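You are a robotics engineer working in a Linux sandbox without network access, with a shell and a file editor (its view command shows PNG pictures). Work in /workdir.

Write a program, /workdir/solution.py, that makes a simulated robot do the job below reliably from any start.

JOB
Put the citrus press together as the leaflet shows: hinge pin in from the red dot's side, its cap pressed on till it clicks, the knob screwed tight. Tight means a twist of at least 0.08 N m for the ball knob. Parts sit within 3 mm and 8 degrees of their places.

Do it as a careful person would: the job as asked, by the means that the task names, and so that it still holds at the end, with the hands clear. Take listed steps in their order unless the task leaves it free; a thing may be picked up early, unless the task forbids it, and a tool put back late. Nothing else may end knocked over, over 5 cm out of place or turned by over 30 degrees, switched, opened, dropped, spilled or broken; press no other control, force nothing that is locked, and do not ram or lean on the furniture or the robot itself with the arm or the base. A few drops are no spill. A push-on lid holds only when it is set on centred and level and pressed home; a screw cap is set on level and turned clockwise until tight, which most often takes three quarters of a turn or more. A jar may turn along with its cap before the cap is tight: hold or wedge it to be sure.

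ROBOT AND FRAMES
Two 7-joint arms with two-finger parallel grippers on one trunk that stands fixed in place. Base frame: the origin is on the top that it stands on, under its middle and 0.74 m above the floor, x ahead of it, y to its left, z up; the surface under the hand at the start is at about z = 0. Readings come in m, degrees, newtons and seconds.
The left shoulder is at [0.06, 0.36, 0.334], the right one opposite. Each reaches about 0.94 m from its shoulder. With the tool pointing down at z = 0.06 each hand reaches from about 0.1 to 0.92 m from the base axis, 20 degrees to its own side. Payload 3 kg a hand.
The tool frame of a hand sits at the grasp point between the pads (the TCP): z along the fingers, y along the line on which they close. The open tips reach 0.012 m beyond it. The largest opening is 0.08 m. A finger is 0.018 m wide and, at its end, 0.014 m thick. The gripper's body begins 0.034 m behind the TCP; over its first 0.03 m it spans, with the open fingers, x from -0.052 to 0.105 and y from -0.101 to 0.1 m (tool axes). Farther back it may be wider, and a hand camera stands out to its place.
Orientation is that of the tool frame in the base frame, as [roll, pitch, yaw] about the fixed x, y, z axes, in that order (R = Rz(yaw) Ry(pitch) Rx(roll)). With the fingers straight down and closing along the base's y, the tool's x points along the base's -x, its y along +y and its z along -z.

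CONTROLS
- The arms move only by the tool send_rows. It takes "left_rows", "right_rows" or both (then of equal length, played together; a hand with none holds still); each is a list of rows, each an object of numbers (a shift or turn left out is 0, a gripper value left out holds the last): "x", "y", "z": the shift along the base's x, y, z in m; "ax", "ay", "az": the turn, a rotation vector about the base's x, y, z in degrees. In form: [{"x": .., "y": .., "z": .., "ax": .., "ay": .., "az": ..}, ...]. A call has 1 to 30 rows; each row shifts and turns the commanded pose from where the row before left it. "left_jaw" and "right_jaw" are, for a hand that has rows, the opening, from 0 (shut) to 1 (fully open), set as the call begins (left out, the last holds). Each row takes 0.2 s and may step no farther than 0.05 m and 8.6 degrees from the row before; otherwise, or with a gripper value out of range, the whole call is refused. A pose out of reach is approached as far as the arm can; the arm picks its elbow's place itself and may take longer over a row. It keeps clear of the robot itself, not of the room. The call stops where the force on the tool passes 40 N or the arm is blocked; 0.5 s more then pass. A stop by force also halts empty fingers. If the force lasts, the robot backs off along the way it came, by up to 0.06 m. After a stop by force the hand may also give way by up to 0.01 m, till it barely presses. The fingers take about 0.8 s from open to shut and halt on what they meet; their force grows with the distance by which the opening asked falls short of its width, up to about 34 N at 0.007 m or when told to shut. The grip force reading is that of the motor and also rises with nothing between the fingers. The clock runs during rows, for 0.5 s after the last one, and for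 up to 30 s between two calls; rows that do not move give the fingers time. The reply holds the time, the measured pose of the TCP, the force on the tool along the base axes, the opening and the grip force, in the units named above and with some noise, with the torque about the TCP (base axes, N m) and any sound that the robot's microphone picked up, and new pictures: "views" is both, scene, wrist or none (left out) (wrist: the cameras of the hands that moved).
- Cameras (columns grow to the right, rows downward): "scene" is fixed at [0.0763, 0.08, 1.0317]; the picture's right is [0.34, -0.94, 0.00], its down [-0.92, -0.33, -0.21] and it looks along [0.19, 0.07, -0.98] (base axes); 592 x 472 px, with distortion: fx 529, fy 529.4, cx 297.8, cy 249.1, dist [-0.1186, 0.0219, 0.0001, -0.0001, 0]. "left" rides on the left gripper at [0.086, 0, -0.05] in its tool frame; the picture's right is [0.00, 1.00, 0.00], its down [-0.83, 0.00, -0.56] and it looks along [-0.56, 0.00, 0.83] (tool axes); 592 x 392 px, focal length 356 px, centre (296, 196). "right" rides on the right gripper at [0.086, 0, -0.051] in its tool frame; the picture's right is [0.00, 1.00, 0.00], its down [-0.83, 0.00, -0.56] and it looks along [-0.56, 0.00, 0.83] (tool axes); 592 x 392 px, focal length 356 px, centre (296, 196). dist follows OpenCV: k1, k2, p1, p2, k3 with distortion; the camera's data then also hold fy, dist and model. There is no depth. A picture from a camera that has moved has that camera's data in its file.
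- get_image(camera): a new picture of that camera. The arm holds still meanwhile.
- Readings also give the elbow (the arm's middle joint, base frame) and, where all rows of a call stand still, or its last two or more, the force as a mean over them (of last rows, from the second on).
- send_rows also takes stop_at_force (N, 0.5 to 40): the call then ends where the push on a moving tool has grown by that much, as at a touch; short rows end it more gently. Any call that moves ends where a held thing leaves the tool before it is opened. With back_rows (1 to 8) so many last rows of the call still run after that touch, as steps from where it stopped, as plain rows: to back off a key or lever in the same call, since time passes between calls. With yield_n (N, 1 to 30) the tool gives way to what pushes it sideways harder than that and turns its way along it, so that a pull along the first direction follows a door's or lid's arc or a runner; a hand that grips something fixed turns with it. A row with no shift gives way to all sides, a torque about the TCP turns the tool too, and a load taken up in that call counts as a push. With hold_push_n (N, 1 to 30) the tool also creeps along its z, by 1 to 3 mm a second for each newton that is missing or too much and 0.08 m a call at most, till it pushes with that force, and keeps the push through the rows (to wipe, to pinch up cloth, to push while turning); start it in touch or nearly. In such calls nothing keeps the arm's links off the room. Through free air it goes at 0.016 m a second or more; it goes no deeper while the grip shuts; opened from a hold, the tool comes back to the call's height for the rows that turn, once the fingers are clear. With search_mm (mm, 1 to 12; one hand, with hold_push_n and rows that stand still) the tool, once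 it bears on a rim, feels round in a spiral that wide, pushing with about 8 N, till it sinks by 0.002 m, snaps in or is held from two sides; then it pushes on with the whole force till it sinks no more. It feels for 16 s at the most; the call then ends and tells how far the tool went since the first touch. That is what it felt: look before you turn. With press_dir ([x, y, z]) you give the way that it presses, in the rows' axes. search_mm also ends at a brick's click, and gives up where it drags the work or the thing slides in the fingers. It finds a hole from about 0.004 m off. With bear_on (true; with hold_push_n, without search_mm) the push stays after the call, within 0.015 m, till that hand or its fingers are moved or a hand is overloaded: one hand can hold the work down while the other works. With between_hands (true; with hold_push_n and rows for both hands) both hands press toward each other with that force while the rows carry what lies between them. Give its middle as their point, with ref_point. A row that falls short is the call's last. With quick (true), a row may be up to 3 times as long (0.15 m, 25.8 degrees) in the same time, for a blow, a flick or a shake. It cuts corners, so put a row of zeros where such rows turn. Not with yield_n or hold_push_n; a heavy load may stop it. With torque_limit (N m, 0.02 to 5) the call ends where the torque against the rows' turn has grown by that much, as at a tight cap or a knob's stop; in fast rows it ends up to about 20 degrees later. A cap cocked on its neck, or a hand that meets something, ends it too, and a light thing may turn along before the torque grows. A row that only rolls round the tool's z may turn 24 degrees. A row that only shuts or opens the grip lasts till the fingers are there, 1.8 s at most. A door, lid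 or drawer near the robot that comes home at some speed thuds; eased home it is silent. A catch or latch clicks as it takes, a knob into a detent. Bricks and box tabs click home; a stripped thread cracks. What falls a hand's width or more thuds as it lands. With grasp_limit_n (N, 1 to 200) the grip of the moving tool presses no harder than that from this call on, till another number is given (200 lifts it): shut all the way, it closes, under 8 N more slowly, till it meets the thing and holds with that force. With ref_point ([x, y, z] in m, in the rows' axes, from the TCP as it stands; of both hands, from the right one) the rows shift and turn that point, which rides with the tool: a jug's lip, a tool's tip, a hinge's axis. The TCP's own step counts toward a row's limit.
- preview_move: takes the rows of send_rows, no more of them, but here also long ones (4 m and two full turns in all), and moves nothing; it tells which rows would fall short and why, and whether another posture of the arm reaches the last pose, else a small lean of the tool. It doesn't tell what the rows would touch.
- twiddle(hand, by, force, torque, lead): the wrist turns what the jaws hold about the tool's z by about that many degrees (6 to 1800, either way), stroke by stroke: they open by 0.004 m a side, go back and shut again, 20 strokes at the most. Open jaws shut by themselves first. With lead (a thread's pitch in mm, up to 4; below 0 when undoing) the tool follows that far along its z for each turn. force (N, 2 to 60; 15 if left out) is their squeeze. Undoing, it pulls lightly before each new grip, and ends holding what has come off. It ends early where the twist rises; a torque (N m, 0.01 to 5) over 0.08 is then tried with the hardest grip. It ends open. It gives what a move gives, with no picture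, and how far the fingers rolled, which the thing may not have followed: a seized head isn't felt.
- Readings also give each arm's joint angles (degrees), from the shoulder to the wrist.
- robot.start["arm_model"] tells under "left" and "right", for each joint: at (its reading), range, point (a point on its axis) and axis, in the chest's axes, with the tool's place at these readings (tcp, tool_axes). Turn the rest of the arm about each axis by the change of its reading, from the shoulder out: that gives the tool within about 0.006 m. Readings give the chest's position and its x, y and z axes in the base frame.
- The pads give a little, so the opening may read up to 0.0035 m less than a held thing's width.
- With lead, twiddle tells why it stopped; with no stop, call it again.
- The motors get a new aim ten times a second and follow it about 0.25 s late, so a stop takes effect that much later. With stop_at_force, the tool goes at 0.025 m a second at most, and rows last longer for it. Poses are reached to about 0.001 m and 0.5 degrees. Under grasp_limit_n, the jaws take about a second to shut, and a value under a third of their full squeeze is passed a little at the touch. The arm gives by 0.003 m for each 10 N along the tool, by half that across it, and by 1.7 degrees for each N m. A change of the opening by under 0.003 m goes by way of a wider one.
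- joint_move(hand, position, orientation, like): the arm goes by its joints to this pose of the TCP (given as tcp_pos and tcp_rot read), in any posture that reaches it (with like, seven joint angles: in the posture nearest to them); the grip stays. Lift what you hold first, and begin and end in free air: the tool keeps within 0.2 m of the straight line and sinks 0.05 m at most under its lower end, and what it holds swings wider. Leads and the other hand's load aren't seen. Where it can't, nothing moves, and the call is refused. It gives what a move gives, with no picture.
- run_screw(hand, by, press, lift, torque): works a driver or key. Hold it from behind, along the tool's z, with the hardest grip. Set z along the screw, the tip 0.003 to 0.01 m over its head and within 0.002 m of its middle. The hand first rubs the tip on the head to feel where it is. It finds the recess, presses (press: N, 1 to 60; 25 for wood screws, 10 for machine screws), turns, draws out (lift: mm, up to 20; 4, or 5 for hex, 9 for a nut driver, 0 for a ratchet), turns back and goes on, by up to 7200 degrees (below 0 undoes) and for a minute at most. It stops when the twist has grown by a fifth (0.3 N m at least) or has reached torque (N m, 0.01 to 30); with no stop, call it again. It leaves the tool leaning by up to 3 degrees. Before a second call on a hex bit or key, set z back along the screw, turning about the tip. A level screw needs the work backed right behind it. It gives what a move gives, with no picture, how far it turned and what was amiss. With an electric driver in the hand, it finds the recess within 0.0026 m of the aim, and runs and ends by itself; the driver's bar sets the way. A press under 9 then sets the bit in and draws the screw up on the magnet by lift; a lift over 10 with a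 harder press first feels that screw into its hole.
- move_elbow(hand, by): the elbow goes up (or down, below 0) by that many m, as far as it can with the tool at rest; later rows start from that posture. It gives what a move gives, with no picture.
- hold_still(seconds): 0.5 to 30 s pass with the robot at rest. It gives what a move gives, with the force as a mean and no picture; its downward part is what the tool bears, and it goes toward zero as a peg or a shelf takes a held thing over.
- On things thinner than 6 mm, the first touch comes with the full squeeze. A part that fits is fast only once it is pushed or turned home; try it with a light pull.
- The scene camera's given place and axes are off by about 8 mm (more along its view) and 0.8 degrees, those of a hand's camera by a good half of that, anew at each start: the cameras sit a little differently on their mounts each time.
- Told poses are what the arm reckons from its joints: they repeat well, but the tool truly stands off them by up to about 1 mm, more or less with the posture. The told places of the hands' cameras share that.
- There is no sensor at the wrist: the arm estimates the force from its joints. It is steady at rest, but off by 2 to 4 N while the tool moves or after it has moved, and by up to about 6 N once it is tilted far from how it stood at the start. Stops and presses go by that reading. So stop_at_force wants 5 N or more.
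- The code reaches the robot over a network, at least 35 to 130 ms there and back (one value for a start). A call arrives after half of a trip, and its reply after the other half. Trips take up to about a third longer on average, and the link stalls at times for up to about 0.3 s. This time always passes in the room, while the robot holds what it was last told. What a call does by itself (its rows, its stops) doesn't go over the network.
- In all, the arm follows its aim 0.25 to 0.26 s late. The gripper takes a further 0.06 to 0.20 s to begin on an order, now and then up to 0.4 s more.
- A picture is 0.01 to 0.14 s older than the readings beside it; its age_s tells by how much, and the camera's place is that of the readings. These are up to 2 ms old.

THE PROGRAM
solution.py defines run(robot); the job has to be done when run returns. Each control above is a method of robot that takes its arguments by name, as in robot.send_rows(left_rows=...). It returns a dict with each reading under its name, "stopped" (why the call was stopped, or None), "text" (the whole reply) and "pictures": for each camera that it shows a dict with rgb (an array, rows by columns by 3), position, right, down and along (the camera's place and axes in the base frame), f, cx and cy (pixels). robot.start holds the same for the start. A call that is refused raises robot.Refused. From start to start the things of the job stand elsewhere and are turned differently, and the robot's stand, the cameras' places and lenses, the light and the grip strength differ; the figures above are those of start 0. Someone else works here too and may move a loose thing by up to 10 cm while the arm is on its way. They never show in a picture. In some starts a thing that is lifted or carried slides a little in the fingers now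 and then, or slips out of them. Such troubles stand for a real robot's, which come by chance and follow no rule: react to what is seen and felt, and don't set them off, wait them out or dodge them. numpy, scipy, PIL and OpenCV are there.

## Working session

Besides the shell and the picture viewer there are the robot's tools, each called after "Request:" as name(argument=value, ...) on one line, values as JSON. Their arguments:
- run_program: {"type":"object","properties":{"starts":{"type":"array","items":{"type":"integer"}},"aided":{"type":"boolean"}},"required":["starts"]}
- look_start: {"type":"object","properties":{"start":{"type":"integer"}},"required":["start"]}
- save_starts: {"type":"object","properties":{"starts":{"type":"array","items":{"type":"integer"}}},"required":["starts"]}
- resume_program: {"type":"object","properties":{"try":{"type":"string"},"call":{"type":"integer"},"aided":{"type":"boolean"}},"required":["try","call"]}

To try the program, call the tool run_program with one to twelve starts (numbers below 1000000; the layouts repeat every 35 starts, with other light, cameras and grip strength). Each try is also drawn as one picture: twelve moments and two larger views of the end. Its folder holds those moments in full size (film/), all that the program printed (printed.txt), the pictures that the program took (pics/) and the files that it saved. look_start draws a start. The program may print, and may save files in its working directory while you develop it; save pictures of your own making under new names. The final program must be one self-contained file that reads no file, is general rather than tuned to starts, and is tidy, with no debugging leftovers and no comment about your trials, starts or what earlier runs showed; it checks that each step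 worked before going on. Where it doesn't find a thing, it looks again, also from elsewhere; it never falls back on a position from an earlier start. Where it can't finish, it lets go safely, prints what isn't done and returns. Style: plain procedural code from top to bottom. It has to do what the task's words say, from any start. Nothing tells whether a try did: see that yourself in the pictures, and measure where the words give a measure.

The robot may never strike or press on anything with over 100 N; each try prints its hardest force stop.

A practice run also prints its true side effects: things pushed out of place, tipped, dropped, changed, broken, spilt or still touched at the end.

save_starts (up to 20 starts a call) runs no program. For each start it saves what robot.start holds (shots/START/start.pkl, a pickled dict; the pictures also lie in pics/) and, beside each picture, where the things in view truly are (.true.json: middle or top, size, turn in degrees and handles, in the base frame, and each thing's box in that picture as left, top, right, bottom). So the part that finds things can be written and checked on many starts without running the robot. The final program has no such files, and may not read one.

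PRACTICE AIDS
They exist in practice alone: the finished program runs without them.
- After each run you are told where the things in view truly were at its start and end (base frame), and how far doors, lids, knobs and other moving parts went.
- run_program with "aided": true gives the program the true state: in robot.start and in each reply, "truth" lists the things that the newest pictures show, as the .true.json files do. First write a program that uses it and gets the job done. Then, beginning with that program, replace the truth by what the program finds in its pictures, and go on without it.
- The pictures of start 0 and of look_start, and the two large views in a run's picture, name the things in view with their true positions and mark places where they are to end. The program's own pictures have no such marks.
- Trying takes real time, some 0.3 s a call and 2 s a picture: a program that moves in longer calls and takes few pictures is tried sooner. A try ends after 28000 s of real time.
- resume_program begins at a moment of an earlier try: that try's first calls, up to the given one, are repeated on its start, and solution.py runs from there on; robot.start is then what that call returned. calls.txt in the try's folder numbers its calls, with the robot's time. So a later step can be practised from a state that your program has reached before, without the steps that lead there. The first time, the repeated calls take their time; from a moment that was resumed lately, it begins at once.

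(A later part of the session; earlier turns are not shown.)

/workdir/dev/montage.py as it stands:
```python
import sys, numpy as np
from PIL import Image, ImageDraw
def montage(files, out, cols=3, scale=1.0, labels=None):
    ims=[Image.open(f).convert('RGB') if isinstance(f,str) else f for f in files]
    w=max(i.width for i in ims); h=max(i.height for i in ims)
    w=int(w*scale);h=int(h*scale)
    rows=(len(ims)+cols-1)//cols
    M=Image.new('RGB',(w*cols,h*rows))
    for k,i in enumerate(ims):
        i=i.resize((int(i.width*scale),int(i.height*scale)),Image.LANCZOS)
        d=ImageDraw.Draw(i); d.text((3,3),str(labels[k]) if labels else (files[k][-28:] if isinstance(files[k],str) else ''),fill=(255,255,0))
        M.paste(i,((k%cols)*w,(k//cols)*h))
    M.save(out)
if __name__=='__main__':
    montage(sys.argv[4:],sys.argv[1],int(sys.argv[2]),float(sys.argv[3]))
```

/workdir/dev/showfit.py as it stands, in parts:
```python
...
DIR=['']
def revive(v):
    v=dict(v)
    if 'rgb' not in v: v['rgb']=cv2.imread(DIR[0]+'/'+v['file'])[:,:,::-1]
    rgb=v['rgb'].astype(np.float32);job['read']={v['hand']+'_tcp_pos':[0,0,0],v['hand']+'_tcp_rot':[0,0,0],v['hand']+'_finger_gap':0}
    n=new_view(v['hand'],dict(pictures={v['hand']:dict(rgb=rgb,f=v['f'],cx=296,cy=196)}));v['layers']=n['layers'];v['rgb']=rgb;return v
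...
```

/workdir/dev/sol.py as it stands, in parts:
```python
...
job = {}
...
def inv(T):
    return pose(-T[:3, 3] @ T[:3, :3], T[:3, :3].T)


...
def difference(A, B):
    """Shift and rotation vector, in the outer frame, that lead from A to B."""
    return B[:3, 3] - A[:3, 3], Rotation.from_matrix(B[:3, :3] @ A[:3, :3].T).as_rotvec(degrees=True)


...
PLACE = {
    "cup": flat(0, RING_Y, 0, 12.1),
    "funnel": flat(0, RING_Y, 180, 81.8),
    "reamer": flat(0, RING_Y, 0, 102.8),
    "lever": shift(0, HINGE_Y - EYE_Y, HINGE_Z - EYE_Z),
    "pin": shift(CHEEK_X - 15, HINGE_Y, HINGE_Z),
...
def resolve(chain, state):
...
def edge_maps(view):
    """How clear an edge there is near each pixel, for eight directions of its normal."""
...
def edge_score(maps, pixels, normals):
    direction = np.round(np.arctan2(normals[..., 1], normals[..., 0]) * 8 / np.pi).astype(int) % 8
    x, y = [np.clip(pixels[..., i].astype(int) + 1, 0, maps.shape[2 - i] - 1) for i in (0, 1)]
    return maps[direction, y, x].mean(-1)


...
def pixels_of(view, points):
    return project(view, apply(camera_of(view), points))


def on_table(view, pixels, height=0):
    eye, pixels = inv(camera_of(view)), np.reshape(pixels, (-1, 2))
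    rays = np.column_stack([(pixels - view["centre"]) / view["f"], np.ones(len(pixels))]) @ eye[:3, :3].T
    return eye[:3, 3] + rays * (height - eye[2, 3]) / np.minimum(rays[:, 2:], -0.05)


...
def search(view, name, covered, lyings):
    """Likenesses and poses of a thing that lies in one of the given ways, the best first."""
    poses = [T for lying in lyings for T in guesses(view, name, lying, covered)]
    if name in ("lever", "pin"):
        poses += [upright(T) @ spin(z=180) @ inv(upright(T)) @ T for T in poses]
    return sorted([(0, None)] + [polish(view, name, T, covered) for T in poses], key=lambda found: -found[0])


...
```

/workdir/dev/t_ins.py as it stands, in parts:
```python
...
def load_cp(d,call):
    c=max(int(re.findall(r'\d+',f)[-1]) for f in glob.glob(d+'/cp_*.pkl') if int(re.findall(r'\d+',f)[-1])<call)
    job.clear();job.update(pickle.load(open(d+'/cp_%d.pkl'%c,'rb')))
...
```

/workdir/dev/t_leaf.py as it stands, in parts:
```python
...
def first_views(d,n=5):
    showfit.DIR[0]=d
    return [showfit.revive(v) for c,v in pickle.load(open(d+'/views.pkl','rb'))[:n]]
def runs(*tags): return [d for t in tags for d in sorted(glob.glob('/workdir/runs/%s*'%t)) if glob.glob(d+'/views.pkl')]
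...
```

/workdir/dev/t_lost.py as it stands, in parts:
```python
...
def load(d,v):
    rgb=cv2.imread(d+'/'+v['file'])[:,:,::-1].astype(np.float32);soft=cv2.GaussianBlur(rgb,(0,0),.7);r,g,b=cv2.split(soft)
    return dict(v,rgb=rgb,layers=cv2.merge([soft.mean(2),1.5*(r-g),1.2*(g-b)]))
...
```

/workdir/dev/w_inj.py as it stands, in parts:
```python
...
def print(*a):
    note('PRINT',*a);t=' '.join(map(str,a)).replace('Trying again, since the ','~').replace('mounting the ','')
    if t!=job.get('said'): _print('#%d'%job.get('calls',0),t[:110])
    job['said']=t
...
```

```bash
cd /workdir/dev; cat > t_tab.py <<'E'
import glob,pickle,sys
import showfit
from showfit import *
def prof(view,side,xs):
    ys = np.arange(380, (side * on_table(view, [(8, 196), (584, 196)])[:, 1]).max(), 1.5) * side
    score=[]
    for slope in np.radians(np.arange(-3, 3.1, 0.5)):
        lines = pixels_of(view, np.stack(np.broadcast_arrays(xs, ys[:, None] + slope * (xs - 300), 0), -1))
        across = np.tile((lines[0, -1] - lines[0, 0])[::-1] * [1, -1], (len(xs), 1))
        score.append(edge_score(edge_maps(view), lines, across))
    return ys,np.max(score,0)
def peaks(ys,s):
    s=s.copy();o=[]
    for _ in range(3):
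        i=s.argmax();o.append('%d:%.2f'%(ys[i],s[i]));s[abs(ys-ys[i])<12]=0
    return ' '.join(o)
for d in sorted(glob.glob('/workdir/runs/0[45]*/views.pkl'))[-40:]:
    d=d.rsplit('/',1)[0];showfit.DIR[0]=d
    cps=sorted(glob.glob(d+'/cp_*.pkl'))
    if not cps: continue
    job.clear();job.update(pickle.load(open(cps[0],'rb')))
    V=pickle.load(open(d+'/views.pkl','rb'))[:5]
    if len(V)<5: continue
    vs=[revive(v) for c,v in V]
    out=d[-11:]
    for side in (-1,1):
        view=max(vs,key=lambda v:side*v['tool'][1,3])
        out+=' | '+peaks(*prof(view,side,np.arange(150,440,5)))+' / '+peaks(*prof(view,side,np.arange(90,480,5)))
    print(out)
E
python3 t_tab.py
```

```text
041_start29 | -464:0.17 -452:0.13 -411:0.08 / -464:0.12 -452:0.10 -411:0.06 | 446:0.85 923:0.74 960:0.71 / 446:0.83 960:0.69 923:0.68
041_start30 | -551:0.12 -513:0.11 -531:0.10 / -407:0.14 -552:0.12 -419:0.09 | 945:0.78 494:0.73 681:0.36 / 945:0.77 494:0.75 683:0.40
041_start31 | -564:0.10 -404:0.08 -425:0.07 / -462:0.12 -450:0.09 -564:0.07 | 446:0.84 924:0.76 962:0.68 / 446:0.82 924:0.75 962:0.64
041_start33 | -509:0.71 -455:0.09 -393:0.08 / -509:0.65 -393:0.15 -413:0.10 | 689:0.79 474:0.33 429:0.32 / 689:0.79 474:0.31 431:0.30
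047_start32 | -459:0.18 -582:0.15 -561:0.15 / -459:0.14 -582:0.11 -561:0.11 | 449:0.72 924:0.67 957:0.41 / 449:0.68 924:0.64 957:0.42
047_start35 | -404:0.08 -461:0.07 -510:0.07 / -461:0.10 -449:0.07 -405:0.06 | 446:0.85 966:0.76 930:0.69 / 446:0.83 966:0.71 930:0.67
047_start36 | -462:0.13 -500:0.12 -477:0.08 / -543:0.11 -503:0.10 -462:0.10 | 540:0.84 960:0.41 704:0.32 / 540:0.80 960:0.40 702:0.40
047_start38 | -450:0.12 -413:0.08 -537:0.08 / -489:0.10 -450:0.09 -528:0.07 | 590:0.75 380:0.31 440:0.18 / 590:0.75 380:0.26 722:0.16
047_start39 | -408:0.55 -396:0.01 -564:0.01 / -408:0.52 -396:0.03 -420:0.02 | 789:0.79 500:0.39 390:0.36 / 789:0.73 807:0.41 500:0.31
047_start40 | -461:0.16 -449:0.12 -405:0.09 / -461:0.12 -449:0.09 -407:0.07 | 449:0.80 926:0.64 663:0.31 / 449:0.74 926:0.61 663:0.33
047_start41 | -405:0.09 -428:0.09 -510:0.08 / -462:0.13 -449:0.10 -405:0.07 | 446:0.72 963:0.70 926:0.61 / 446:0.71 963:0.66 926:0.57
047_start42 | -459:0.11 -444:0.10 -405:0.09 / -459:0.08 -444:0.07 -405:0.07 | 446:0.82 962:0.78 924:0.70 / 446:0.78 962:0.75 924:0.67
047_start43 | -461:0.16 -449:0.11 -407:0.09 / -461:0.12 -449:0.09 -407:0.07 | 969:0.78 446:0.74 932:0.68 / 969:0.76 446:0.72 932:0.64
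047_start44 | -551:0.11 -530:0.08 -407:0.08 / -552:0.11 -410:0.11 -527:0.08 | 494:0.80 945:0.63 506:0.22 / 494:0.80 945:0.63 684:0.24
047_start45 | -461:0.16 -444:0.11 -407:0.10 / -461:0.12 -444:0.09 -407:0.08 | 446:0.90 926:0.72 963:0.66 / 446:0.86 926:0.67 963:0.65
049_start46 | -552:0.12 -410:0.09 -531:0.09 / -410:0.13 -555:0.12 -398:0.08 | 492:0.83 942:0.69 680:0.28 / 492:0.83 942:0.69 681:0.33
049_start47 | -551:0.11 -530:0.08 -518:0.08 / -410:0.12 -554:0.11 -398:0.08 | 494:0.79 942:0.72 681:0.29 / 494:0.80 942:0.70 681:0.35
049_start49 | -405:0.10 -572:0.09 -510:0.08 / -461:0.13 -447:0.12 -578:0.09 | 446:0.82 962:0.69 924:0.64 / 446:0.81 962:0.65 924:0.64
049_start50 | -564:0.10 -408:0.09 -512:0.08 / -462:0.13 -450:0.11 -564:0.08 | 446:0.63 926:0.56 962:0.50 / 446:0.66 926:0.58 962:0.45
049_start51 | -461:0.14 -446:0.13 -407:0.10 / -461:0.11 -446:0.10 -405:0.08 | 446:0.76 962:0.74 924:0.61 / 446:0.72 962:0.72 924:0.59
049_start52 | -552:0.12 -408:0.08 -518:0.07 / -408:0.10 -552:0.10 -530:0.07 | 494:0.82 947:0.72 506:0.29 / 494:0.83 947:0.70 683:0.35
049_start53 | -404:0.09 -461:0.09 -510:0.08 / -461:0.14 -449:0.10 -404:0.07 | 447:0.78 929:0.68 965:0.63 / 447:0.77 929:0.67 965:0.58
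049_start54 | -509:0.62 -404:0.09 -456:0.09 / -509:0.59 -392:0.14 -380:0.12 | 689:0.75 764:0.28 402:0.20 / 689:0.75 764:0.35 423:0.17
049_start55 | -552:0.11 -521:0.09 -410:0.08 / -407:0.13 -552:0.11 -419:0.11 | 494:0.85 947:0.67 684:0.27 / 494:0.83 947:0.65 684:0.30
049_start56 | -408:0.19 -551:0.15 -530:0.12 / -408:0.14 -552:0.11 -530:0.09 | 494:0.83 939:0.66 678:0.26 / 494:0.79 939:0.62 680:0.27
049_start57 | -509:0.72 -455:0.09 -390:0.09 / -509:0.66 -390:0.16 -413:0.10 | 690:0.78 764:0.32 395:0.22 / 690:0.78 764:0.36 395:0.26
049_start58 | -461:0.15 -449:0.11 -405:0.10 / -461:0.11 -449:0.09 -405:0.08 | 446:0.74 963:0.70 926:0.64 / 963:0.70 446:0.69 926:0.59
050_start59 | -554:0.11 -462:0.08 -522:0.08 / -554:0.11 -410:0.11 -528:0.08 | 494:0.79 950:0.73 684:0.35 / 494:0.80 951:0.70 684:0.43
050_start60 | -551:0.12 -459:0.09 -407:0.09 / -407:0.12 -554:0.11 -576:0.08 | 492:0.75 948:0.69 504:0.26 / 492:0.76 948:0.67 683:0.30
050_start61 | -549:0.12 -407:0.08 -519:0.08 / -407:0.12 -552:0.11 -395:0.08 | 494:0.78 947:0.58 681:0.20 / 494:0.78 947:0.58 683:0.23
050_start62 | -509:0.69 -455:0.09 -414:0.09 / -507:0.65 -392:0.16 -380:0.11 | 690:0.66 407:0.43 467:0.25 / 690:0.67 407:0.35 465:0.24
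050_start63 | -551:0.11 -530:0.07 -407:0.07 / -407:0.13 -554:0.11 -395:0.09 | 492:0.88 951:0.68 684:0.38 / 492:0.86 951:0.69 684:0.45
050_start64 | -461:0.15 -449:0.11 -510:0.09 / -461:0.11 -449:0.08 -404:0.06 | 446:0.74 965:0.72 927:0.69 / 965:0.72 446:0.71 927:0.64
050_start65 | -552:0.12 -518:0.09 -461:0.08 / -408:0.12 -554:0.11 -395:0.10 | 494:0.80 944:0.67 681:0.28 / 494:0.79 944:0.66 681:0.31
050_start66 | -506:0.08 -570:0.08 -404:0.07 / -440:0.08 -459:0.08 -506:0.06 | 966:0.72 446:0.71 927:0.58 / 446:0.72 966:0.68 927:0.58
050_start68 | -509:0.74 -407:0.10 -458:0.09 / -509:0.69 -395:0.15 -383:0.12 | 689:0.76 764:0.33 429:0.32 / 689:0.77 764:0.40 431:0.30
050_start69 | -509:0.73 -405:0.09 -456:0.08 / -509:0.68 -393:0.15 -381:0.12 | 689:0.74 482:0.60 500:0.57 / 689:0.74 482:0.45 500:0.43
050_start89 | -509:0.70 -455:0.09 -411:0.08 / -509:0.63 -392:0.15 -380:0.10 | 689:0.65 401:0.18 413:0.16 / 689:0.65 764:0.15 428:0.15
050_start92 | -509:0.60 -456:0.08 -413:0.08 / -509:0.55 -393:0.13 -381:0.10 | 690:0.70 762:0.39 393:0.22 / 690:0.71 762:0.45 393:0.26
```

```bash
cd /workdir/runs; grep -H "plan_next" 04[1-9]_*/log.txt 050_*/log.txt | grep "mounts=True" | awk '{print $4,$8}' | sort | uniq -c; grep -H "plan_next" 04[1-9]_*/log.txt 050_*/log.txt | grep "mounts=True" | grep "tilt=-" | cut -c1-150 | uniq -c -w 14; grep -n "def tilt_of" -A4 /workdir/dev/offline.py; cat /workdir/dev/fake.py
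```

```text
      5 cap tilt=0
     17 cap tilt=15
     15 cap tilt=30
     44 cup tilt=60
     21 funnel tilt=0
     14 funnel tilt=15
      4 funnel tilt=30
      6 funnel tilt=45
     48 knob tilt=0
     10 lever tilt=-30
     18 lever tilt=0
     10 lever tilt=15
     20 lever tilt=30
     24 lever tilt=45
      1 pin tilt=-15
     19 pin tilt=0
     17 pin tilt=15
     13 pin tilt=30
      3 pin tilt=45
     25 reamer tilt=0
      8 reamer tilt=15
      6 reamer tilt=30
      2 reamer tilt=45
      1 047_start39/log.txt:  >> plan_next pin left mounts=True cost=6.0 tilt=-15 cpu 1
      1 049_start50/log.txt:  >> plan_next lever right mounts=True cost=9.9 tilt=-30 cpu 0
      9 050_start92/log.txt:  >> plan_next lever left mounts=True cost=4.6 tilt=-30 cpu 0
21:def tilt_of(G): return round(np.degrees(np.arcsin(G[2,0])))
"""Kinematic stand-in for the robot: exercises planning and routing without vision."""
import sys,time,pickle,sol,offline,layouts
from sol import *
class Refused(Exception): pass
class Fake:
    Refused=Refused
    def __init__(s):
        s.J={'left':np.array([-9.7,-14,-0.4,131.8,-0.3,62.3,-9.9]),'right':np.array([36.7,1.9,4.6,111.9,-0.2,66.1,41.4])}
        s.T={h:tool_poses(h,s.J[h])[0] for h in SIDE};s.gap={h:80 for h in SIDE};s.hops=0;s.start=s.reply();s.odd=[]
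    def reply(s,**k):
        r=dict(t=0,stopped=None,text='',heard='snap')
        for h in SIDE:
            r[h+'_tcp_pos']=s.T[h][:3,3]/1e3;r[h+'_tcp_rot']=Rotation.from_matrix(s.T[h][:3,:3]).as_euler('xyz',degrees=True)
            r[h+'_joint angles']=s.J[h];r[h+'_finger_gap']=s.gap[h]/1e3;r[h+'_ft_force']=np.zeros(3)
        return r|k
    def joint_move(s,hand,position,orientation,like):
        s.J[hand]=np.array(like);s.T[hand]=pose(np.array(position)*1e3,Rotation.from_euler('xyz',orientation,degrees=True).as_matrix());s.hops+=1
        return s.reply()
    def send_rows(s,**k):
        for h in SIDE:
            moved=False
            for r in k.get(h+'_rows',[]):
                v=np.array(list(r.values()));T=s.T[h];s.T[h]=pose(T[:3,3]+v[:3]*1e3,spin(*v[3:])[:3,:3]@T[:3,:3])
                if v.any():
                    o=postures(h,s.T[h])
                    if len(o):
                        n=o[((o-s.J[h])**2).sum(1).argmin()]
                        if abs(n-s.J[h]).max()>30: s.odd.append('jump')
                        s.J[h]=n
                    else: s.odd.append('reach')
            if h+'_jaw' in k: s.gap[h]=max(k[h+'_jaw']*80,STATE['width'])
        return s.reply()
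    def hold_still(s,seconds): return s.reply()
    def twiddle(s,**k): return s.reply(stopped='torque')
STATE={'width':0};OUT=[]
def patch(name,before):
    f=getattr(sol,name)
    def g(*a): before(*a);return f(*a)
    setattr(sol,name,g)
def tag(p): return '%s%d'%(p['hand'][0],offline.tilt_of(p['grasp']))
patch('fetch',lambda p:(STATE.update(width=p['width']-1),OUT.append('%s:%s/%.0f'%(p['name'][:3] if p['mounts'] else p['name'][:3].upper(),tag(p),p['cost']))))
patch('slide_stand',lambda w:(STATE.update(width=33),OUT.append('SLIDE%s%s'%(tag(w),np.round([*(w['goal']-job['at']['stand'])[:2,3],difference(job['at']['stand'],w['goal'])[1][2]]).astype(int).tolist()))))
sol.look=lambda hand:dict(hand=hand);sol.locate=lambda *a:1;sol.check_grip=lambda v:1
class Ones(dict):
    def __missing__(s,k): return 1
sol.check_stand=lambda *a,**k:Ones();sol.press_together=lambda *a:job.update(heard='snap') or True
def survey(parts=(),views=()):
    for n in ['stand']+list(parts)[:1]: look_down(np.clip(job['at'][n][0,3]+40,150,440),job['at'][n][1,3])
sol.survey=survey;sol.find_askew=lambda *a:True
def hunt(name):
    job['at'][name]=LAST[0]
sol.hunt=hunt;LAST=[0];patch('lose',lambda n,T:LAST.__setitem__(0,upright(T)@LYING[n]))
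_confirm=sol.confirm
def confirm(name,*a):
    if name in job['fallen']: raise Trouble('x')
    return _confirm(name,*a)
sol.confirm=confirm
def go(start,jiggle=0):
    def explore():
        keep=dict(job);offline.setup(start);truth=dict(job);job.clear();job.update(keep)
        job.update(at={},boards=[],clutter=[box(100,800,-900,900,0,280)])
        n=sum(len(look_down(*spot)) for spot in LOOKOUTS)
        job.update({k:truth[k] for k in('at','boards','table')});job['clutter']=[box(100,800,-900,900,0,135)]
        if jiggle:
            rng=np.random.default_rng(jiggle*100+start)
            for _ in range(200):
                name=rng.choice(['stand','stand','cup','funnel','reamer','lever','knob']);a=rng.uniform(0,7);T=shift(*rng.uniform(50,100)*np.array([np.cos(a),np.sin(a)]))@job['at'][name]
                c=job['clutter'];job['clutter']=[];ok=T[0,3]>60 and clearance(apply(T,cloud(HULL[name])),obstacles([name])[1:]+arm_foot('left')).min()>12;job['clutter']=c
                if ok: job['at'][name]=T;OUT.append('(%s>%d,%d)'%(name,T[0,3],T[1,3]));break
        cal=[sum(len(look_at_stand(side,[h])) for side in(90,180,270)) for h in sorted(SIDE,key=parked)]
        if n<5 or min(cal)<3: OUT.append('views %d %s'%(n,cal))
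        job['clutter']=[];return True
    def say(t):
        if 'together' in t: return
        OUT.append('['+t.replace('Trying again, since ','')+']')
        pickle.dump({k:v for k,v in job.items() if k!='robot'},open('st_%d_%d.pkl'%(start,jiggle),'wb'))
        if OUT.count(OUT[-1])>1 and 'room' in t or OUT.count(OUT[-1])>3: raise KeyboardInterrupt
    sol.explore=explore;sol.print=say
    OUT.clear();r=Fake();t0=time.process_time()
    try: sol.run(r)
    except KeyboardInterrupt: pass
    print('%2d'%start,*OUT,'hops',r.hops,*set(r.odd),'%.0fs'%(time.process_time()-t0),flush=True)
if __name__=='__main__':
    for a in sys.argv[1:]: go(*map(int,a.split(':')))
```

```bash
cd /workdir/runs; ls 050_start61 | grep -v "^v_\|^cp_"; ls 050_start61/film | head -20; tail -5 050_start61/printed.txt; tail -3 050_start61/calls.txt; sed -n 1,114p /workdir/dev/src/b_shapes.py | grep -n "PLACE\|_Y\b" | head -30
```

```text
calls.txt
film
film.png
fits.pkl
log.txt
pics
printed.txt
solution.py
views.pkl
00_0s.png
01_56s.png
02_84s.png
03_155s.png
04_191s.png
05_266s.png
06_331s.png
07_459s.png
08_589s.png
09_809s.png
10_970s.png
11_1104s.png
#51 ~cup is not where it was.
#341 ~knob does not sit in the fingers as it should.
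#427 dev: first screwing cut short
#446 The citrus press is put together.
#446 real 2198 s, cpu 225 s
444 1100.2 s joint_move
445 1102.2 s joint_move
446 1104.2 s joint_move
5:ALONG_Y = (1, 2, 0)
70:RING_Y, HINGE_Y, HINGE_Z, CHEEK_X = -16, 52, 149.2, 16.5
71:EYE_Y, EYE_Z, DOME_Y, STUD_Y = 88.1, 42.9, 20.4, -82.9
80:                        at=(0, RING_Y, 0)),
82:                  *[disc(r, (x, HINGE_Y, HINGE_Z), ALONG_X) for r, x in [(4.2, 16.53), (4.2, -8.52), (3.3, -16.53)]],
91:                  lathe([(0, -7.95), (7, -7.95), (7, 7.95), (0, 7.95)], 24, (0, EYE_Y, EYE_Z), ALONG_X),
92:                  lathe([(0, 0), (29, 0), (29, 14), (27.5, 21), (22.4, 28), (16, 35), (13, 37)], at=(0, DOME_Y, 0)),
93:                  lathe([(2.7, 49), (2.7, 62), (0, 62)], 16, (0, STUD_Y, 0))),
100:    "pad": mesh(prism(PAD, 0, 9.4, ALONG_Y)),
105:PLACE = {
106:    "cup": flat(0, RING_Y, 0, 12.1),
107:    "funnel": flat(0, RING_Y, 180, 81.8),
108:    "reamer": flat(0, RING_Y, 0, 102.8),
109:    "lever": shift(0, HINGE_Y - EYE_Y, HINGE_Z - EYE_Z),
110:    "pin": shift(CHEEK_X - 15, HINGE_Y, HINGE_Z),
111:    "cap": shift(-CHEEK_X - 7.3, HINGE_Y, HINGE_Z),
112:    "knob": shift(0, HINGE_Y - EYE_Y + STUD_Y, HINGE_Z + 6),
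```

```bash
cd /workdir/runs; for d in 049_* 050_*; do echo "$d $(grep -A12 'twiddle' $d/log.txt | grep 'FIT.*check_stand' | tail -1 | grep -o "'lever': \[[^]]*\]" | head -1) $(grep 'inspect knob' $d/log.txt | tail -1)"; done; tail -22 050_start61/log.txt | cut -c1-330
```

```text
049_start46    >> inspect knob True [[-0.4, 0.2, 0.6], [0.0, -0.3, -0.1]] cpu 0
049_start47    >> inspect knob True [[0.8, 0.2, 0.4], [-0.0, 0.1, -0.2]] cpu 1
049_start49    >> inspect knob True [[-0.2, 0.5, 1.3], [0.0, -0.1, -0.1]] cpu 0
049_start50    >> inspect knob True [[0.4, 0.6, 0.1], [-0.1, 0.2, -0.0]] cpu 0
049_start51    >> inspect knob True [[-0.1, 0.2, 0.9], [0.0, -0.2, 0.2]] cpu 1
049_start52    >> inspect knob True [[-0.8, -0.1, 0.1], [0.1, -0.3, -0.2]] cpu 0
049_start53    >> inspect knob True [[0.6, 0.1, 1.9], [0.1, -0.0, 0.0]] cpu 0
049_start54  
049_start55    >> inspect knob True [[-0.1, 0.2, 0.7], [-0.1, -0.0, -0.2]] cpu 0
049_start56    >> inspect knob True [[0.6, -0.7, -0.0], [0.1, 0.2, -0.2]] cpu 1
049_start57    >> inspect knob False False cpu 3
049_start58    >> inspect knob True [[0.2, 0.2, 0.0], [0.1, 0.0, 0.0]] cpu 0
050_start59    >> inspect knob True [[0.8, -0.3, -0.4], [0.1, 0.2, 0.6]] cpu 1
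050_start60    >> inspect knob True [[0.7, -0.1, -0.6], [0.0, -0.0, 0.1]] cpu 1
050_start61    >> inspect knob True [[0.6, 0.2, 0.2], [-0.0, 0.1, 0.5]] cpu 2
050_start62    >> inspect knob True [[0.2, -0.5, 0.3], [0.0, 0.1, -0.1]] cpu 1
050_start63    >> inspect knob True [[-0.1, -0.1, 1.0], [-0.1, -0.1, 0.1]] cpu 1
050_start64  
050_start65    >> inspect knob True [[-0.2, -0.1, 1.0], [-0.0, 0.1, -0.0]] cpu 1
050_start66    >> inspect knob True [[-0.5, 0.4, 0.3], [-0.1, -0.2, 0.3]] cpu 1
050_start68    >> inspect knob True [[0.3, -0.1, 0.9], [-0.1, 0.1, 0.7]] cpu 1
050_start69  
050_start89    >> inspect knob True [[0.4, 0.3, 0.9], [-0.1, 0.0, 1.3]] cpu 2
050_start92  
#430 894s set_out/park/swing/hop r {'like': [8.0, -5.0, 8.0, 121.0, -2.0, 65.0, 30.0]} -> [563.5, -219.0, 357.7] gap 41.3 F [0.3, 0.0, 0.5] J [9.0, -5.0, 7.0, 121.0, -2.0, 65.0, 30.0] 
#431 896s set_out/park/swing/hop r {'like': [-35.0, -22.0, 0.0, 122.0, 0.0, 80.0, 0.0]} -> [418.7, -611.7, 465.5] gap 41.3 F [-0.2, 0.1, -0.6] J [-34.0, -22.0, -1.0, 122.0, -0.0, 80.0, 0.0] 
#432 899s screw_knob_again/set_out/swing/hop l {'like': [-43.0, -31.0, 24.0, 136.0, 22.0, 72.0, -76.0]} -> [466.7, 437.6, 400.6] gap 28.4 F [1.2, 0.7, 0.5] J [-44.0, -31.0, 25.0, 136.0, 23.0, 72.0, -77.0] 
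#433 902s screw_knob_again/set_out/swing/hop l {'like': [-11.0, -56.0, 51.0, 165.0, 45.0, 66.0, -153.0]} -> [304.1, 179.1, 247.0] gap 28.4 F [0.9, 0.0, -0.2] J [-7.0, -53.0, 48.0, 165.0, 41.0, 64.0, -150.0] 
#434 903s confirm/screw_knob_again/jaws l {'left_rows': '2 rows sum [0.0, 0.0, 0.0, 0.0, 0.0, 0.0]', 'grasp_limit_n': 200, 'left_jaw': 0.575} -> [304.0, 179.2, 246.7] gap 46.4 F [0.4, 0.8, 1.0] 
#435 904s confirm/screw_knob_again/look l {'left_rows': '2 rows sum [0.0, 0.0, 0.0, 0.0, 0.0, 0.0]', 'views': 'wrist'} -> [304.0, 179.2, 246.7] gap 46.4 F [0.5, 0.8, 1.2] 
   FIT204 check_stand {'stand': [1.12, -0.82, -0.0, 0.0, 0.0, -0.07], 'funnel': [-0.21, 0.18, 0.01, -0.01, -0.02, -0.05], 'reamer': [-0.23, -0.23, -0.0, 0.0, -0.0, -0.0], 'lever': [-0.79, 0.01, -0.01, 0.01, -0.01, -0.03], 'knob': [0.18, -0.08, 0.48, -0.01, -0.02, 0.0]} {'stand': 0.85, 'cup': 0.0, 'funnel': 0.8, 'reamer': 0.63, '
#436 906s confirm/screw_knob_again/move l {'left_rows': '4 rows sum [-19.9, -9.9, -48.4, 0.0, 0.0, 0.1]'} -> [284.1, 169.3, 198.0] gap 46.4 F [1.3, 0.7, 0.0] 
#437 908s confirm/screw_knob_again/feel l {'left_rows': '10 rows sum [-0.1, -0.1, -24.9, 0.0, -0.1, 0.0]', 'stop_at_force': 10} -> [283.8, 169.3, 173.2] gap 46.4 F [0.0, 0.8, 1.4] 
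#438 970s confirm/screw_knob_again/screw_knob/screw_knob l {'by': 1080, 'force': 15, 'torque': 0.16, 'lead': 1.0} -> [284.6, 168.4, 171.7] gap 42.1 F [0.8, 0.3, 0.4]  fingers rolled: 447.0 strokes: 7
#439 1032s confirm/screw_knob_again/screw_knob/screw_knob l {'by': 1080, 'force': 15, 'torque': 0.16, 'lead': 1.0} -> [284.7, 171.0, 169.5] gap 42.1 F [0.6, 0.2, 1.0]  fingers rolled: 900.0 strokes: 6
#440 1092s confirm/screw_knob_again/screw_knob/screw_knob l {'by': 1080, 'force': 15, 'torque': 0.16, 'lead': 1.0} -> [284.1, 175.6, 168.3] gap 42.1 F [1.0, 1.4, 0.9] the twist at the wrist rose to the torque asked for fingers rolled: 492.0 strokes: 5 stopped: the twist at the wrist rose to the torque asked for
#441 1093s screw_knob_again/back_out/move l {'left_rows': '4 rows sum [0.0, 0.0, 55.0, 0.0, 0.0, 0.0]'} -> [283.7, 176.2, 223.8] gap 42.1 F [0.2, 1.0, -0.1] 
#442 1095s visit/set_out/swing/hop l {'like': [35.0, -30.0, -2.0, 154.0, 8.0, 69.0, 30.0]} -> [316.0, 165.8, 284.9] gap 42.1 F [0.5, 0.5, 1.3] J [34.0, -30.0, -1.0, 154.0, 8.0, 69.0, 30.0] 
#443 1096s look_at_stand/look_from/look l {'left_rows': '2 rows sum [0.0, 0.0, 0.0, 0.0, 0.0, 0.0]', 'views': 'wrist'} -> [315.9, 165.9, 284.8] gap 42.1 F [0.7, 0.6, 1.3] 
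   FIT205 check_stand {'stand': [-1.32, 0.02, -0.0, 0.0, -0.0, -1.73], 'cup': [0.35, 0.17, 0.0, -0.0, 0.0, -0.0], 'funnel': [-0.54, 0.18, -0.01, -0.02, -0.02, 1.32], 'reamer': [0.1, -0.03, -0.0, 0.0, 0.0, 0.0], 'lever': [-2.6, -0.04, 0.0, 0.0, -0.23, -0.52], 'pin': [-1.26, 0.0, 0.0, -0.0, -0.0, 0.0], 'cap': [-1.24, 0.0, 0.0, 0.0
   FIT206 check_stand {'stand': [-1.33, 0.04, -0.0, -0.0, -0.0, -1.78], 'cup': [0.37, 0.16, 0.0, -0.0, 0.0, -0.0], 'funnel': [-0.54, 0.2, -0.01, -0.02, -0.02, 1.37], 'reamer': [0.11, -0.03, -0.0, -0.0, 0.0, 0.0], 'lever': [-2.57, -0.02, 0.0, -0.0, -0.22, -0.48], 'pin': [-1.28, 0.0, 0.0, -0.0, -0.0, 0.0], 'cap': [-1.26, 0.0, 0.0,
  >> inspect knob True [[0.6, 0.2, 0.2], [-0.0, 0.1, 0.5]] cpu 2
#444 1100s withdraw/park/swing/hop l {'like': [-3.0, -22.0, -1.0, 138.0, 5.0, 72.0, 20.0]} -> [457.7, 371.9, 341.6] gap 42.1 F [0.7, 1.3, 0.6] J [-3.0, -22.0, -1.0, 138.0, 5.0, 72.0, 20.0] 
#445 1102s withdraw/park/swing/hop l {'like': [-41.0, -13.0, -0.0, 123.0, 3.0, 74.0, 10.0]} -> [418.8, 661.8, 394.3] gap 42.1 F [1.0, 0.6, 1.1] J [-40.0, -13.0, -1.0, 123.0, 3.0, 74.0, 10.0] 
#446 1104s withdraw/park/swing/hop l {'like': [-78.0, -5.0, 0.0, 108.0, 0.0, 77.0, 0.0]} -> [170.8, 883.0, 443.1] gap 42.1 F [0.7, 1.6, 0.6] J [-76.0, -5.0, -2.0, 108.0, -0.0, 77.0, 0.0] 
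PRINT The citrus press is put together.
```

```bash
cd /workdir/dev; cat > t_yaw.py <<'E'
import glob,re,pickle
from sol import *
for d in sorted(glob.glob('/workdir/runs/04[79]_*')+glob.glob('/workdir/runs/050_*')):
    L=open(d+'/log.txt').read().split('\n')
    if not any('put together' in l for l in L): continue
    idx=[i for i,l in enumerate(L) if "'by': 1080" in l]
    pos=lambda l: np.array(eval(re.search(r'-> (\[[^]]*\])',l).group(1)))
    before=[l for l in L[:idx[0]] if l.startswith('#') and '->' in l][-1]
    F=pickle.load(open(d+'/fits.pkl','rb'))
    def rel(f):
        views,names,spread,w,s0,(st,seen)=f
        th={n:resolve(c,st)[0] for n,c in views[-1]['things']}
        if 'lever' not in th or 'stand' not in names: return None
        s,t=difference(PLACE['lever'],inv(th['stand'])@th['lever']);o='lever x %.1f yaw %.1f'%(s[0],t[2])
        if 'knob' in names: o+=' knob x %.1f'%(inv(th['stand'])@th['knob'])[0,3]
        return o,th,views[-1]
    n0=[int(l.split('FIT')[1].split()[0]) for l in L[:idx[0]] if 'FIT' in l and 'check_stand' in l][-1]
    a,th,v=rel(F[n0]);b=rel(F[-1])[0]
    S=v['tool']@inv(resolve(v['things'][0][1][:2],{})[0])@th['stand']
    print(d[-11:],'before:',a,'| after:',b,'| tcp drift in stand frame',[np.round((pos(L[i])-pos(before))@S[:3,:3],1).tolist() for i in idx])
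E
python3 t_yaw.py
```

```text
047_start32 before: lever x 0.6 yaw 0.3 knob x 1.1 | after: lever x 0.1 yaw 0.1 knob x 0.1 | tcp drift in stand frame [[-0.6, 0.5, -4.5], [0.2, -0.2, -7.2], [0.6, 0.8, -8.5]]
047_start36 before: lever x 0.5 yaw 0.3 knob x 1.1 | after: lever x 0.5 yaw 0.4 knob x 1.0 | tcp drift in stand frame [[-1.1, -0.4, -3.8], [0.1, 0.1, -7.0], [0.6, -0.5, -7.6]]
047_start38 before: lever x -0.5 yaw 0.3 knob x 0.1 | after: lever x -1.5 yaw 0.3 knob x -1.0 | tcp drift in stand frame [[-0.7, 0.1, -1.9], [-1.3, 1.4, -4.9], [-3.0, 0.5, -6.5]]
047_start40 before: lever x -0.4 yaw -0.0 knob x -0.7 | after: lever x 0.3 yaw -0.1 knob x -0.0 | tcp drift in stand frame [[2.4, 1.1, -4.2], [3.3, 1.1, -7.0], [2.6, 1.1, -8.1]]
047_start42 before: lever x 0.3 yaw 0.5 knob x 1.0 | after: lever x 0.5 yaw 0.0 knob x 0.6 | tcp drift in stand frame [[0.4, -0.5, -3.7], [1.8, -0.2, -6.1], [1.7, -0.4, -7.8]]
047_start43 before: lever x -0.2 yaw 0.2 knob x -0.3 | after: lever x -0.8 yaw -0.3 knob x -0.8 | tcp drift in stand frame [[-0.7, 0.8, -3.3], [-2.4, 1.0, -6.9], [-2.8, 1.6, -7.8]]
047_start44 before: lever x 0.6 yaw 0.1 knob x 1.0 | after: lever x 0.2 yaw -0.0 knob x 0.2 | tcp drift in stand frame [[0.5, 0.4, -2.6], [1.0, 0.0, -5.6], [0.8, 0.8, -6.9]]
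047_start45 before: lever x 0.1 yaw 0.1 knob x 0.3 | after: lever x 0.6 yaw 0.5 knob x 1.3 | tcp drift in stand frame [[-0.1, 0.5, -4.6], [-0.3, 0.7, -8.3], [-0.8, 0.8, -9.2]]
049_start46 before: lever x -0.3 yaw 0.2 knob x 0.8 | after: lever x -0.1 yaw 0.1 knob x -0.2 | tcp drift in stand frame [[-0.6, 0.5, -3.3], [-0.8, 0.5, -5.0], [-0.3, 0.6, -5.6]]
049_start47 before: lever x 0.6 yaw -0.1 knob x -0.2 | after: lever x -2.2 yaw 0.2 knob x -1.2 | tcp drift in stand frame [[-0.8, 1.6, -1.4], [-2.9, 0.9, -1.0], [-3.5, 0.5, -1.5]]
049_start49 before: lever x -0.4 yaw 0.0 knob x -0.1 | after: lever x -0.3 yaw 0.1 knob x -0.2 | tcp drift in stand frame [[0.7, 0.5, -2.6], [0.4, 0.3, -5.1], [-0.1, 0.3, -6.1]]
049_start50 before: lever x -0.3 yaw -0.1 knob x -0.2 | after: lever x -0.8 yaw 0.0 knob x -0.5 | tcp drift in stand frame [[-0.0, 0.3, -3.0], [-3.2, -0.5, -5.9], [-2.1, -0.5, -7.1]]
049_start51 before: lever x 0.2 yaw 0.0 knob x 0.6 | after: lever x -0.0 yaw -0.2 knob x -0.2 | tcp drift in stand frame [[-0.4, -1.0, -4.1], [-0.3, -0.1, -6.6], [0.0, 0.1, -8.1]]
049_start52 before: lever x 0.5 yaw 0.1 knob x 0.5 | after: lever x 0.1 yaw 0.2 knob x -0.3 | tcp drift in stand frame [[0.9, 0.5, -3.1], [2.3, 0.1, -5.5], [2.1, -0.4, -6.0]]
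049_start53 before: lever x -0.6 yaw 0.3 knob x -0.9 | after: lever x -0.0 yaw -0.1 knob x 0.5 | tcp drift in stand frame [[0.8, 0.2, -2.4], [0.5, -0.9, -5.1], [0.2, -0.4, -6.3]]
049_start55 before: lever x 0.1 yaw 0.3 knob x -0.2 | after: lever x -0.1 yaw 0.2 knob x 0.1 | tcp drift in stand frame [[-0.9, 0.2, -4.1], [-0.3, 0.5, -7.7], [-0.4, 0.1, -8.6]]
049_start56 before: lever x -0.8 yaw -0.4 knob x -1.1 | after: lever x -0.2 yaw 0.2 knob x 0.7 | tcp drift in stand frame [[-0.4, -0.7, -2.9], [-0.3, -1.2, -5.6], [1.0, -0.7, -5.7]]
049_start58 before: lever x 0.2 yaw 0.1 knob x 0.2 | after: lever x -0.5 yaw -0.0 knob x -0.4 | tcp drift in stand frame [[0.9, 0.6, -2.0], [1.7, 0.8, -4.6], [0.8, 1.0, -5.7]]
050_start59 before: lever x -0.5 yaw 0.1 knob x -0.3 | after: lever x -1.7 yaw -0.6 knob x -1.8 | tcp drift in stand frame [[-0.4, 1.5, -3.7], [-1.6, 0.2, -7.0], [-1.2, 0.4, -8.5]]
050_start60 before: lever x 1.2 yaw 0.4 knob x 0.1 | after: lever x -0.4 yaw -0.1 knob x 0.1 | tcp drift in stand frame [[0.5, -0.4, -3.1], [-0.7, -1.0, -4.9], [-0.8, -0.9, -5.0]]
050_start61 before: lever x -0.8 yaw -0.0 knob x 0.2 | after: lever x -2.6 yaw -0.5 knob x -3.2 | tcp drift in stand frame [[0.8, 0.9, -1.5], [-1.8, 0.7, -3.7], [-6.3, -0.3, -4.9]]
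050_start62 before: lever x -2.0 yaw -1.5 knob x -4.8 | after: lever x -0.2 yaw 0.1 knob x 0.2 | tcp drift in stand frame [[0.2, 0.5, -1.4], [0.3, 0.0, -2.7], [-0.2, -0.2, -3.6]]
050_start63 before: lever x -0.9 yaw 0.3 knob x -0.4 | after: lever x -0.6 yaw -0.1 knob x -0.9 | tcp drift in stand frame [[2.6, 0.5, -2.5], [1.8, 0.4, -4.8], [1.1, 0.4, -5.7]]
050_start65 before: lever x -0.4 yaw -0.0 knob x 0.4 | after: lever x -0.8 yaw 0.0 knob x -0.9 | tcp drift in stand frame [[-0.5, 0.2, -2.9], [-0.4, -0.4, -5.9], [-0.1, 0.8, -7.5]]
050_start66 before: lever x -0.8 yaw -0.1 knob x -1.9 | after: lever x -0.6 yaw -0.3 knob x -1.4 | tcp drift in stand frame [[-0.2, 1.6, -0.4], [-0.9, 1.4, -0.5], [-1.4, 1.1, -1.4]]
050_start68 before: lever x -0.1 yaw 0.1 knob x -0.7 | after: lever x -1.7 yaw -0.7 knob x -2.6 | tcp drift in stand frame [[-3.8, -1.5, 1.3], [-4.3, -0.9, 0.7], [-4.3, -1.7, -1.2]]
050_start89 before: lever x 0.9 yaw 0.7 knob x 1.5 | after: lever x -2.1 yaw -1.3 knob x -3.6 | tcp drift in stand frame [[-5.4, -1.1, -2.8], [-5.4, -0.9, -7.0], [-6.2, -1.3, -7.1]]
```

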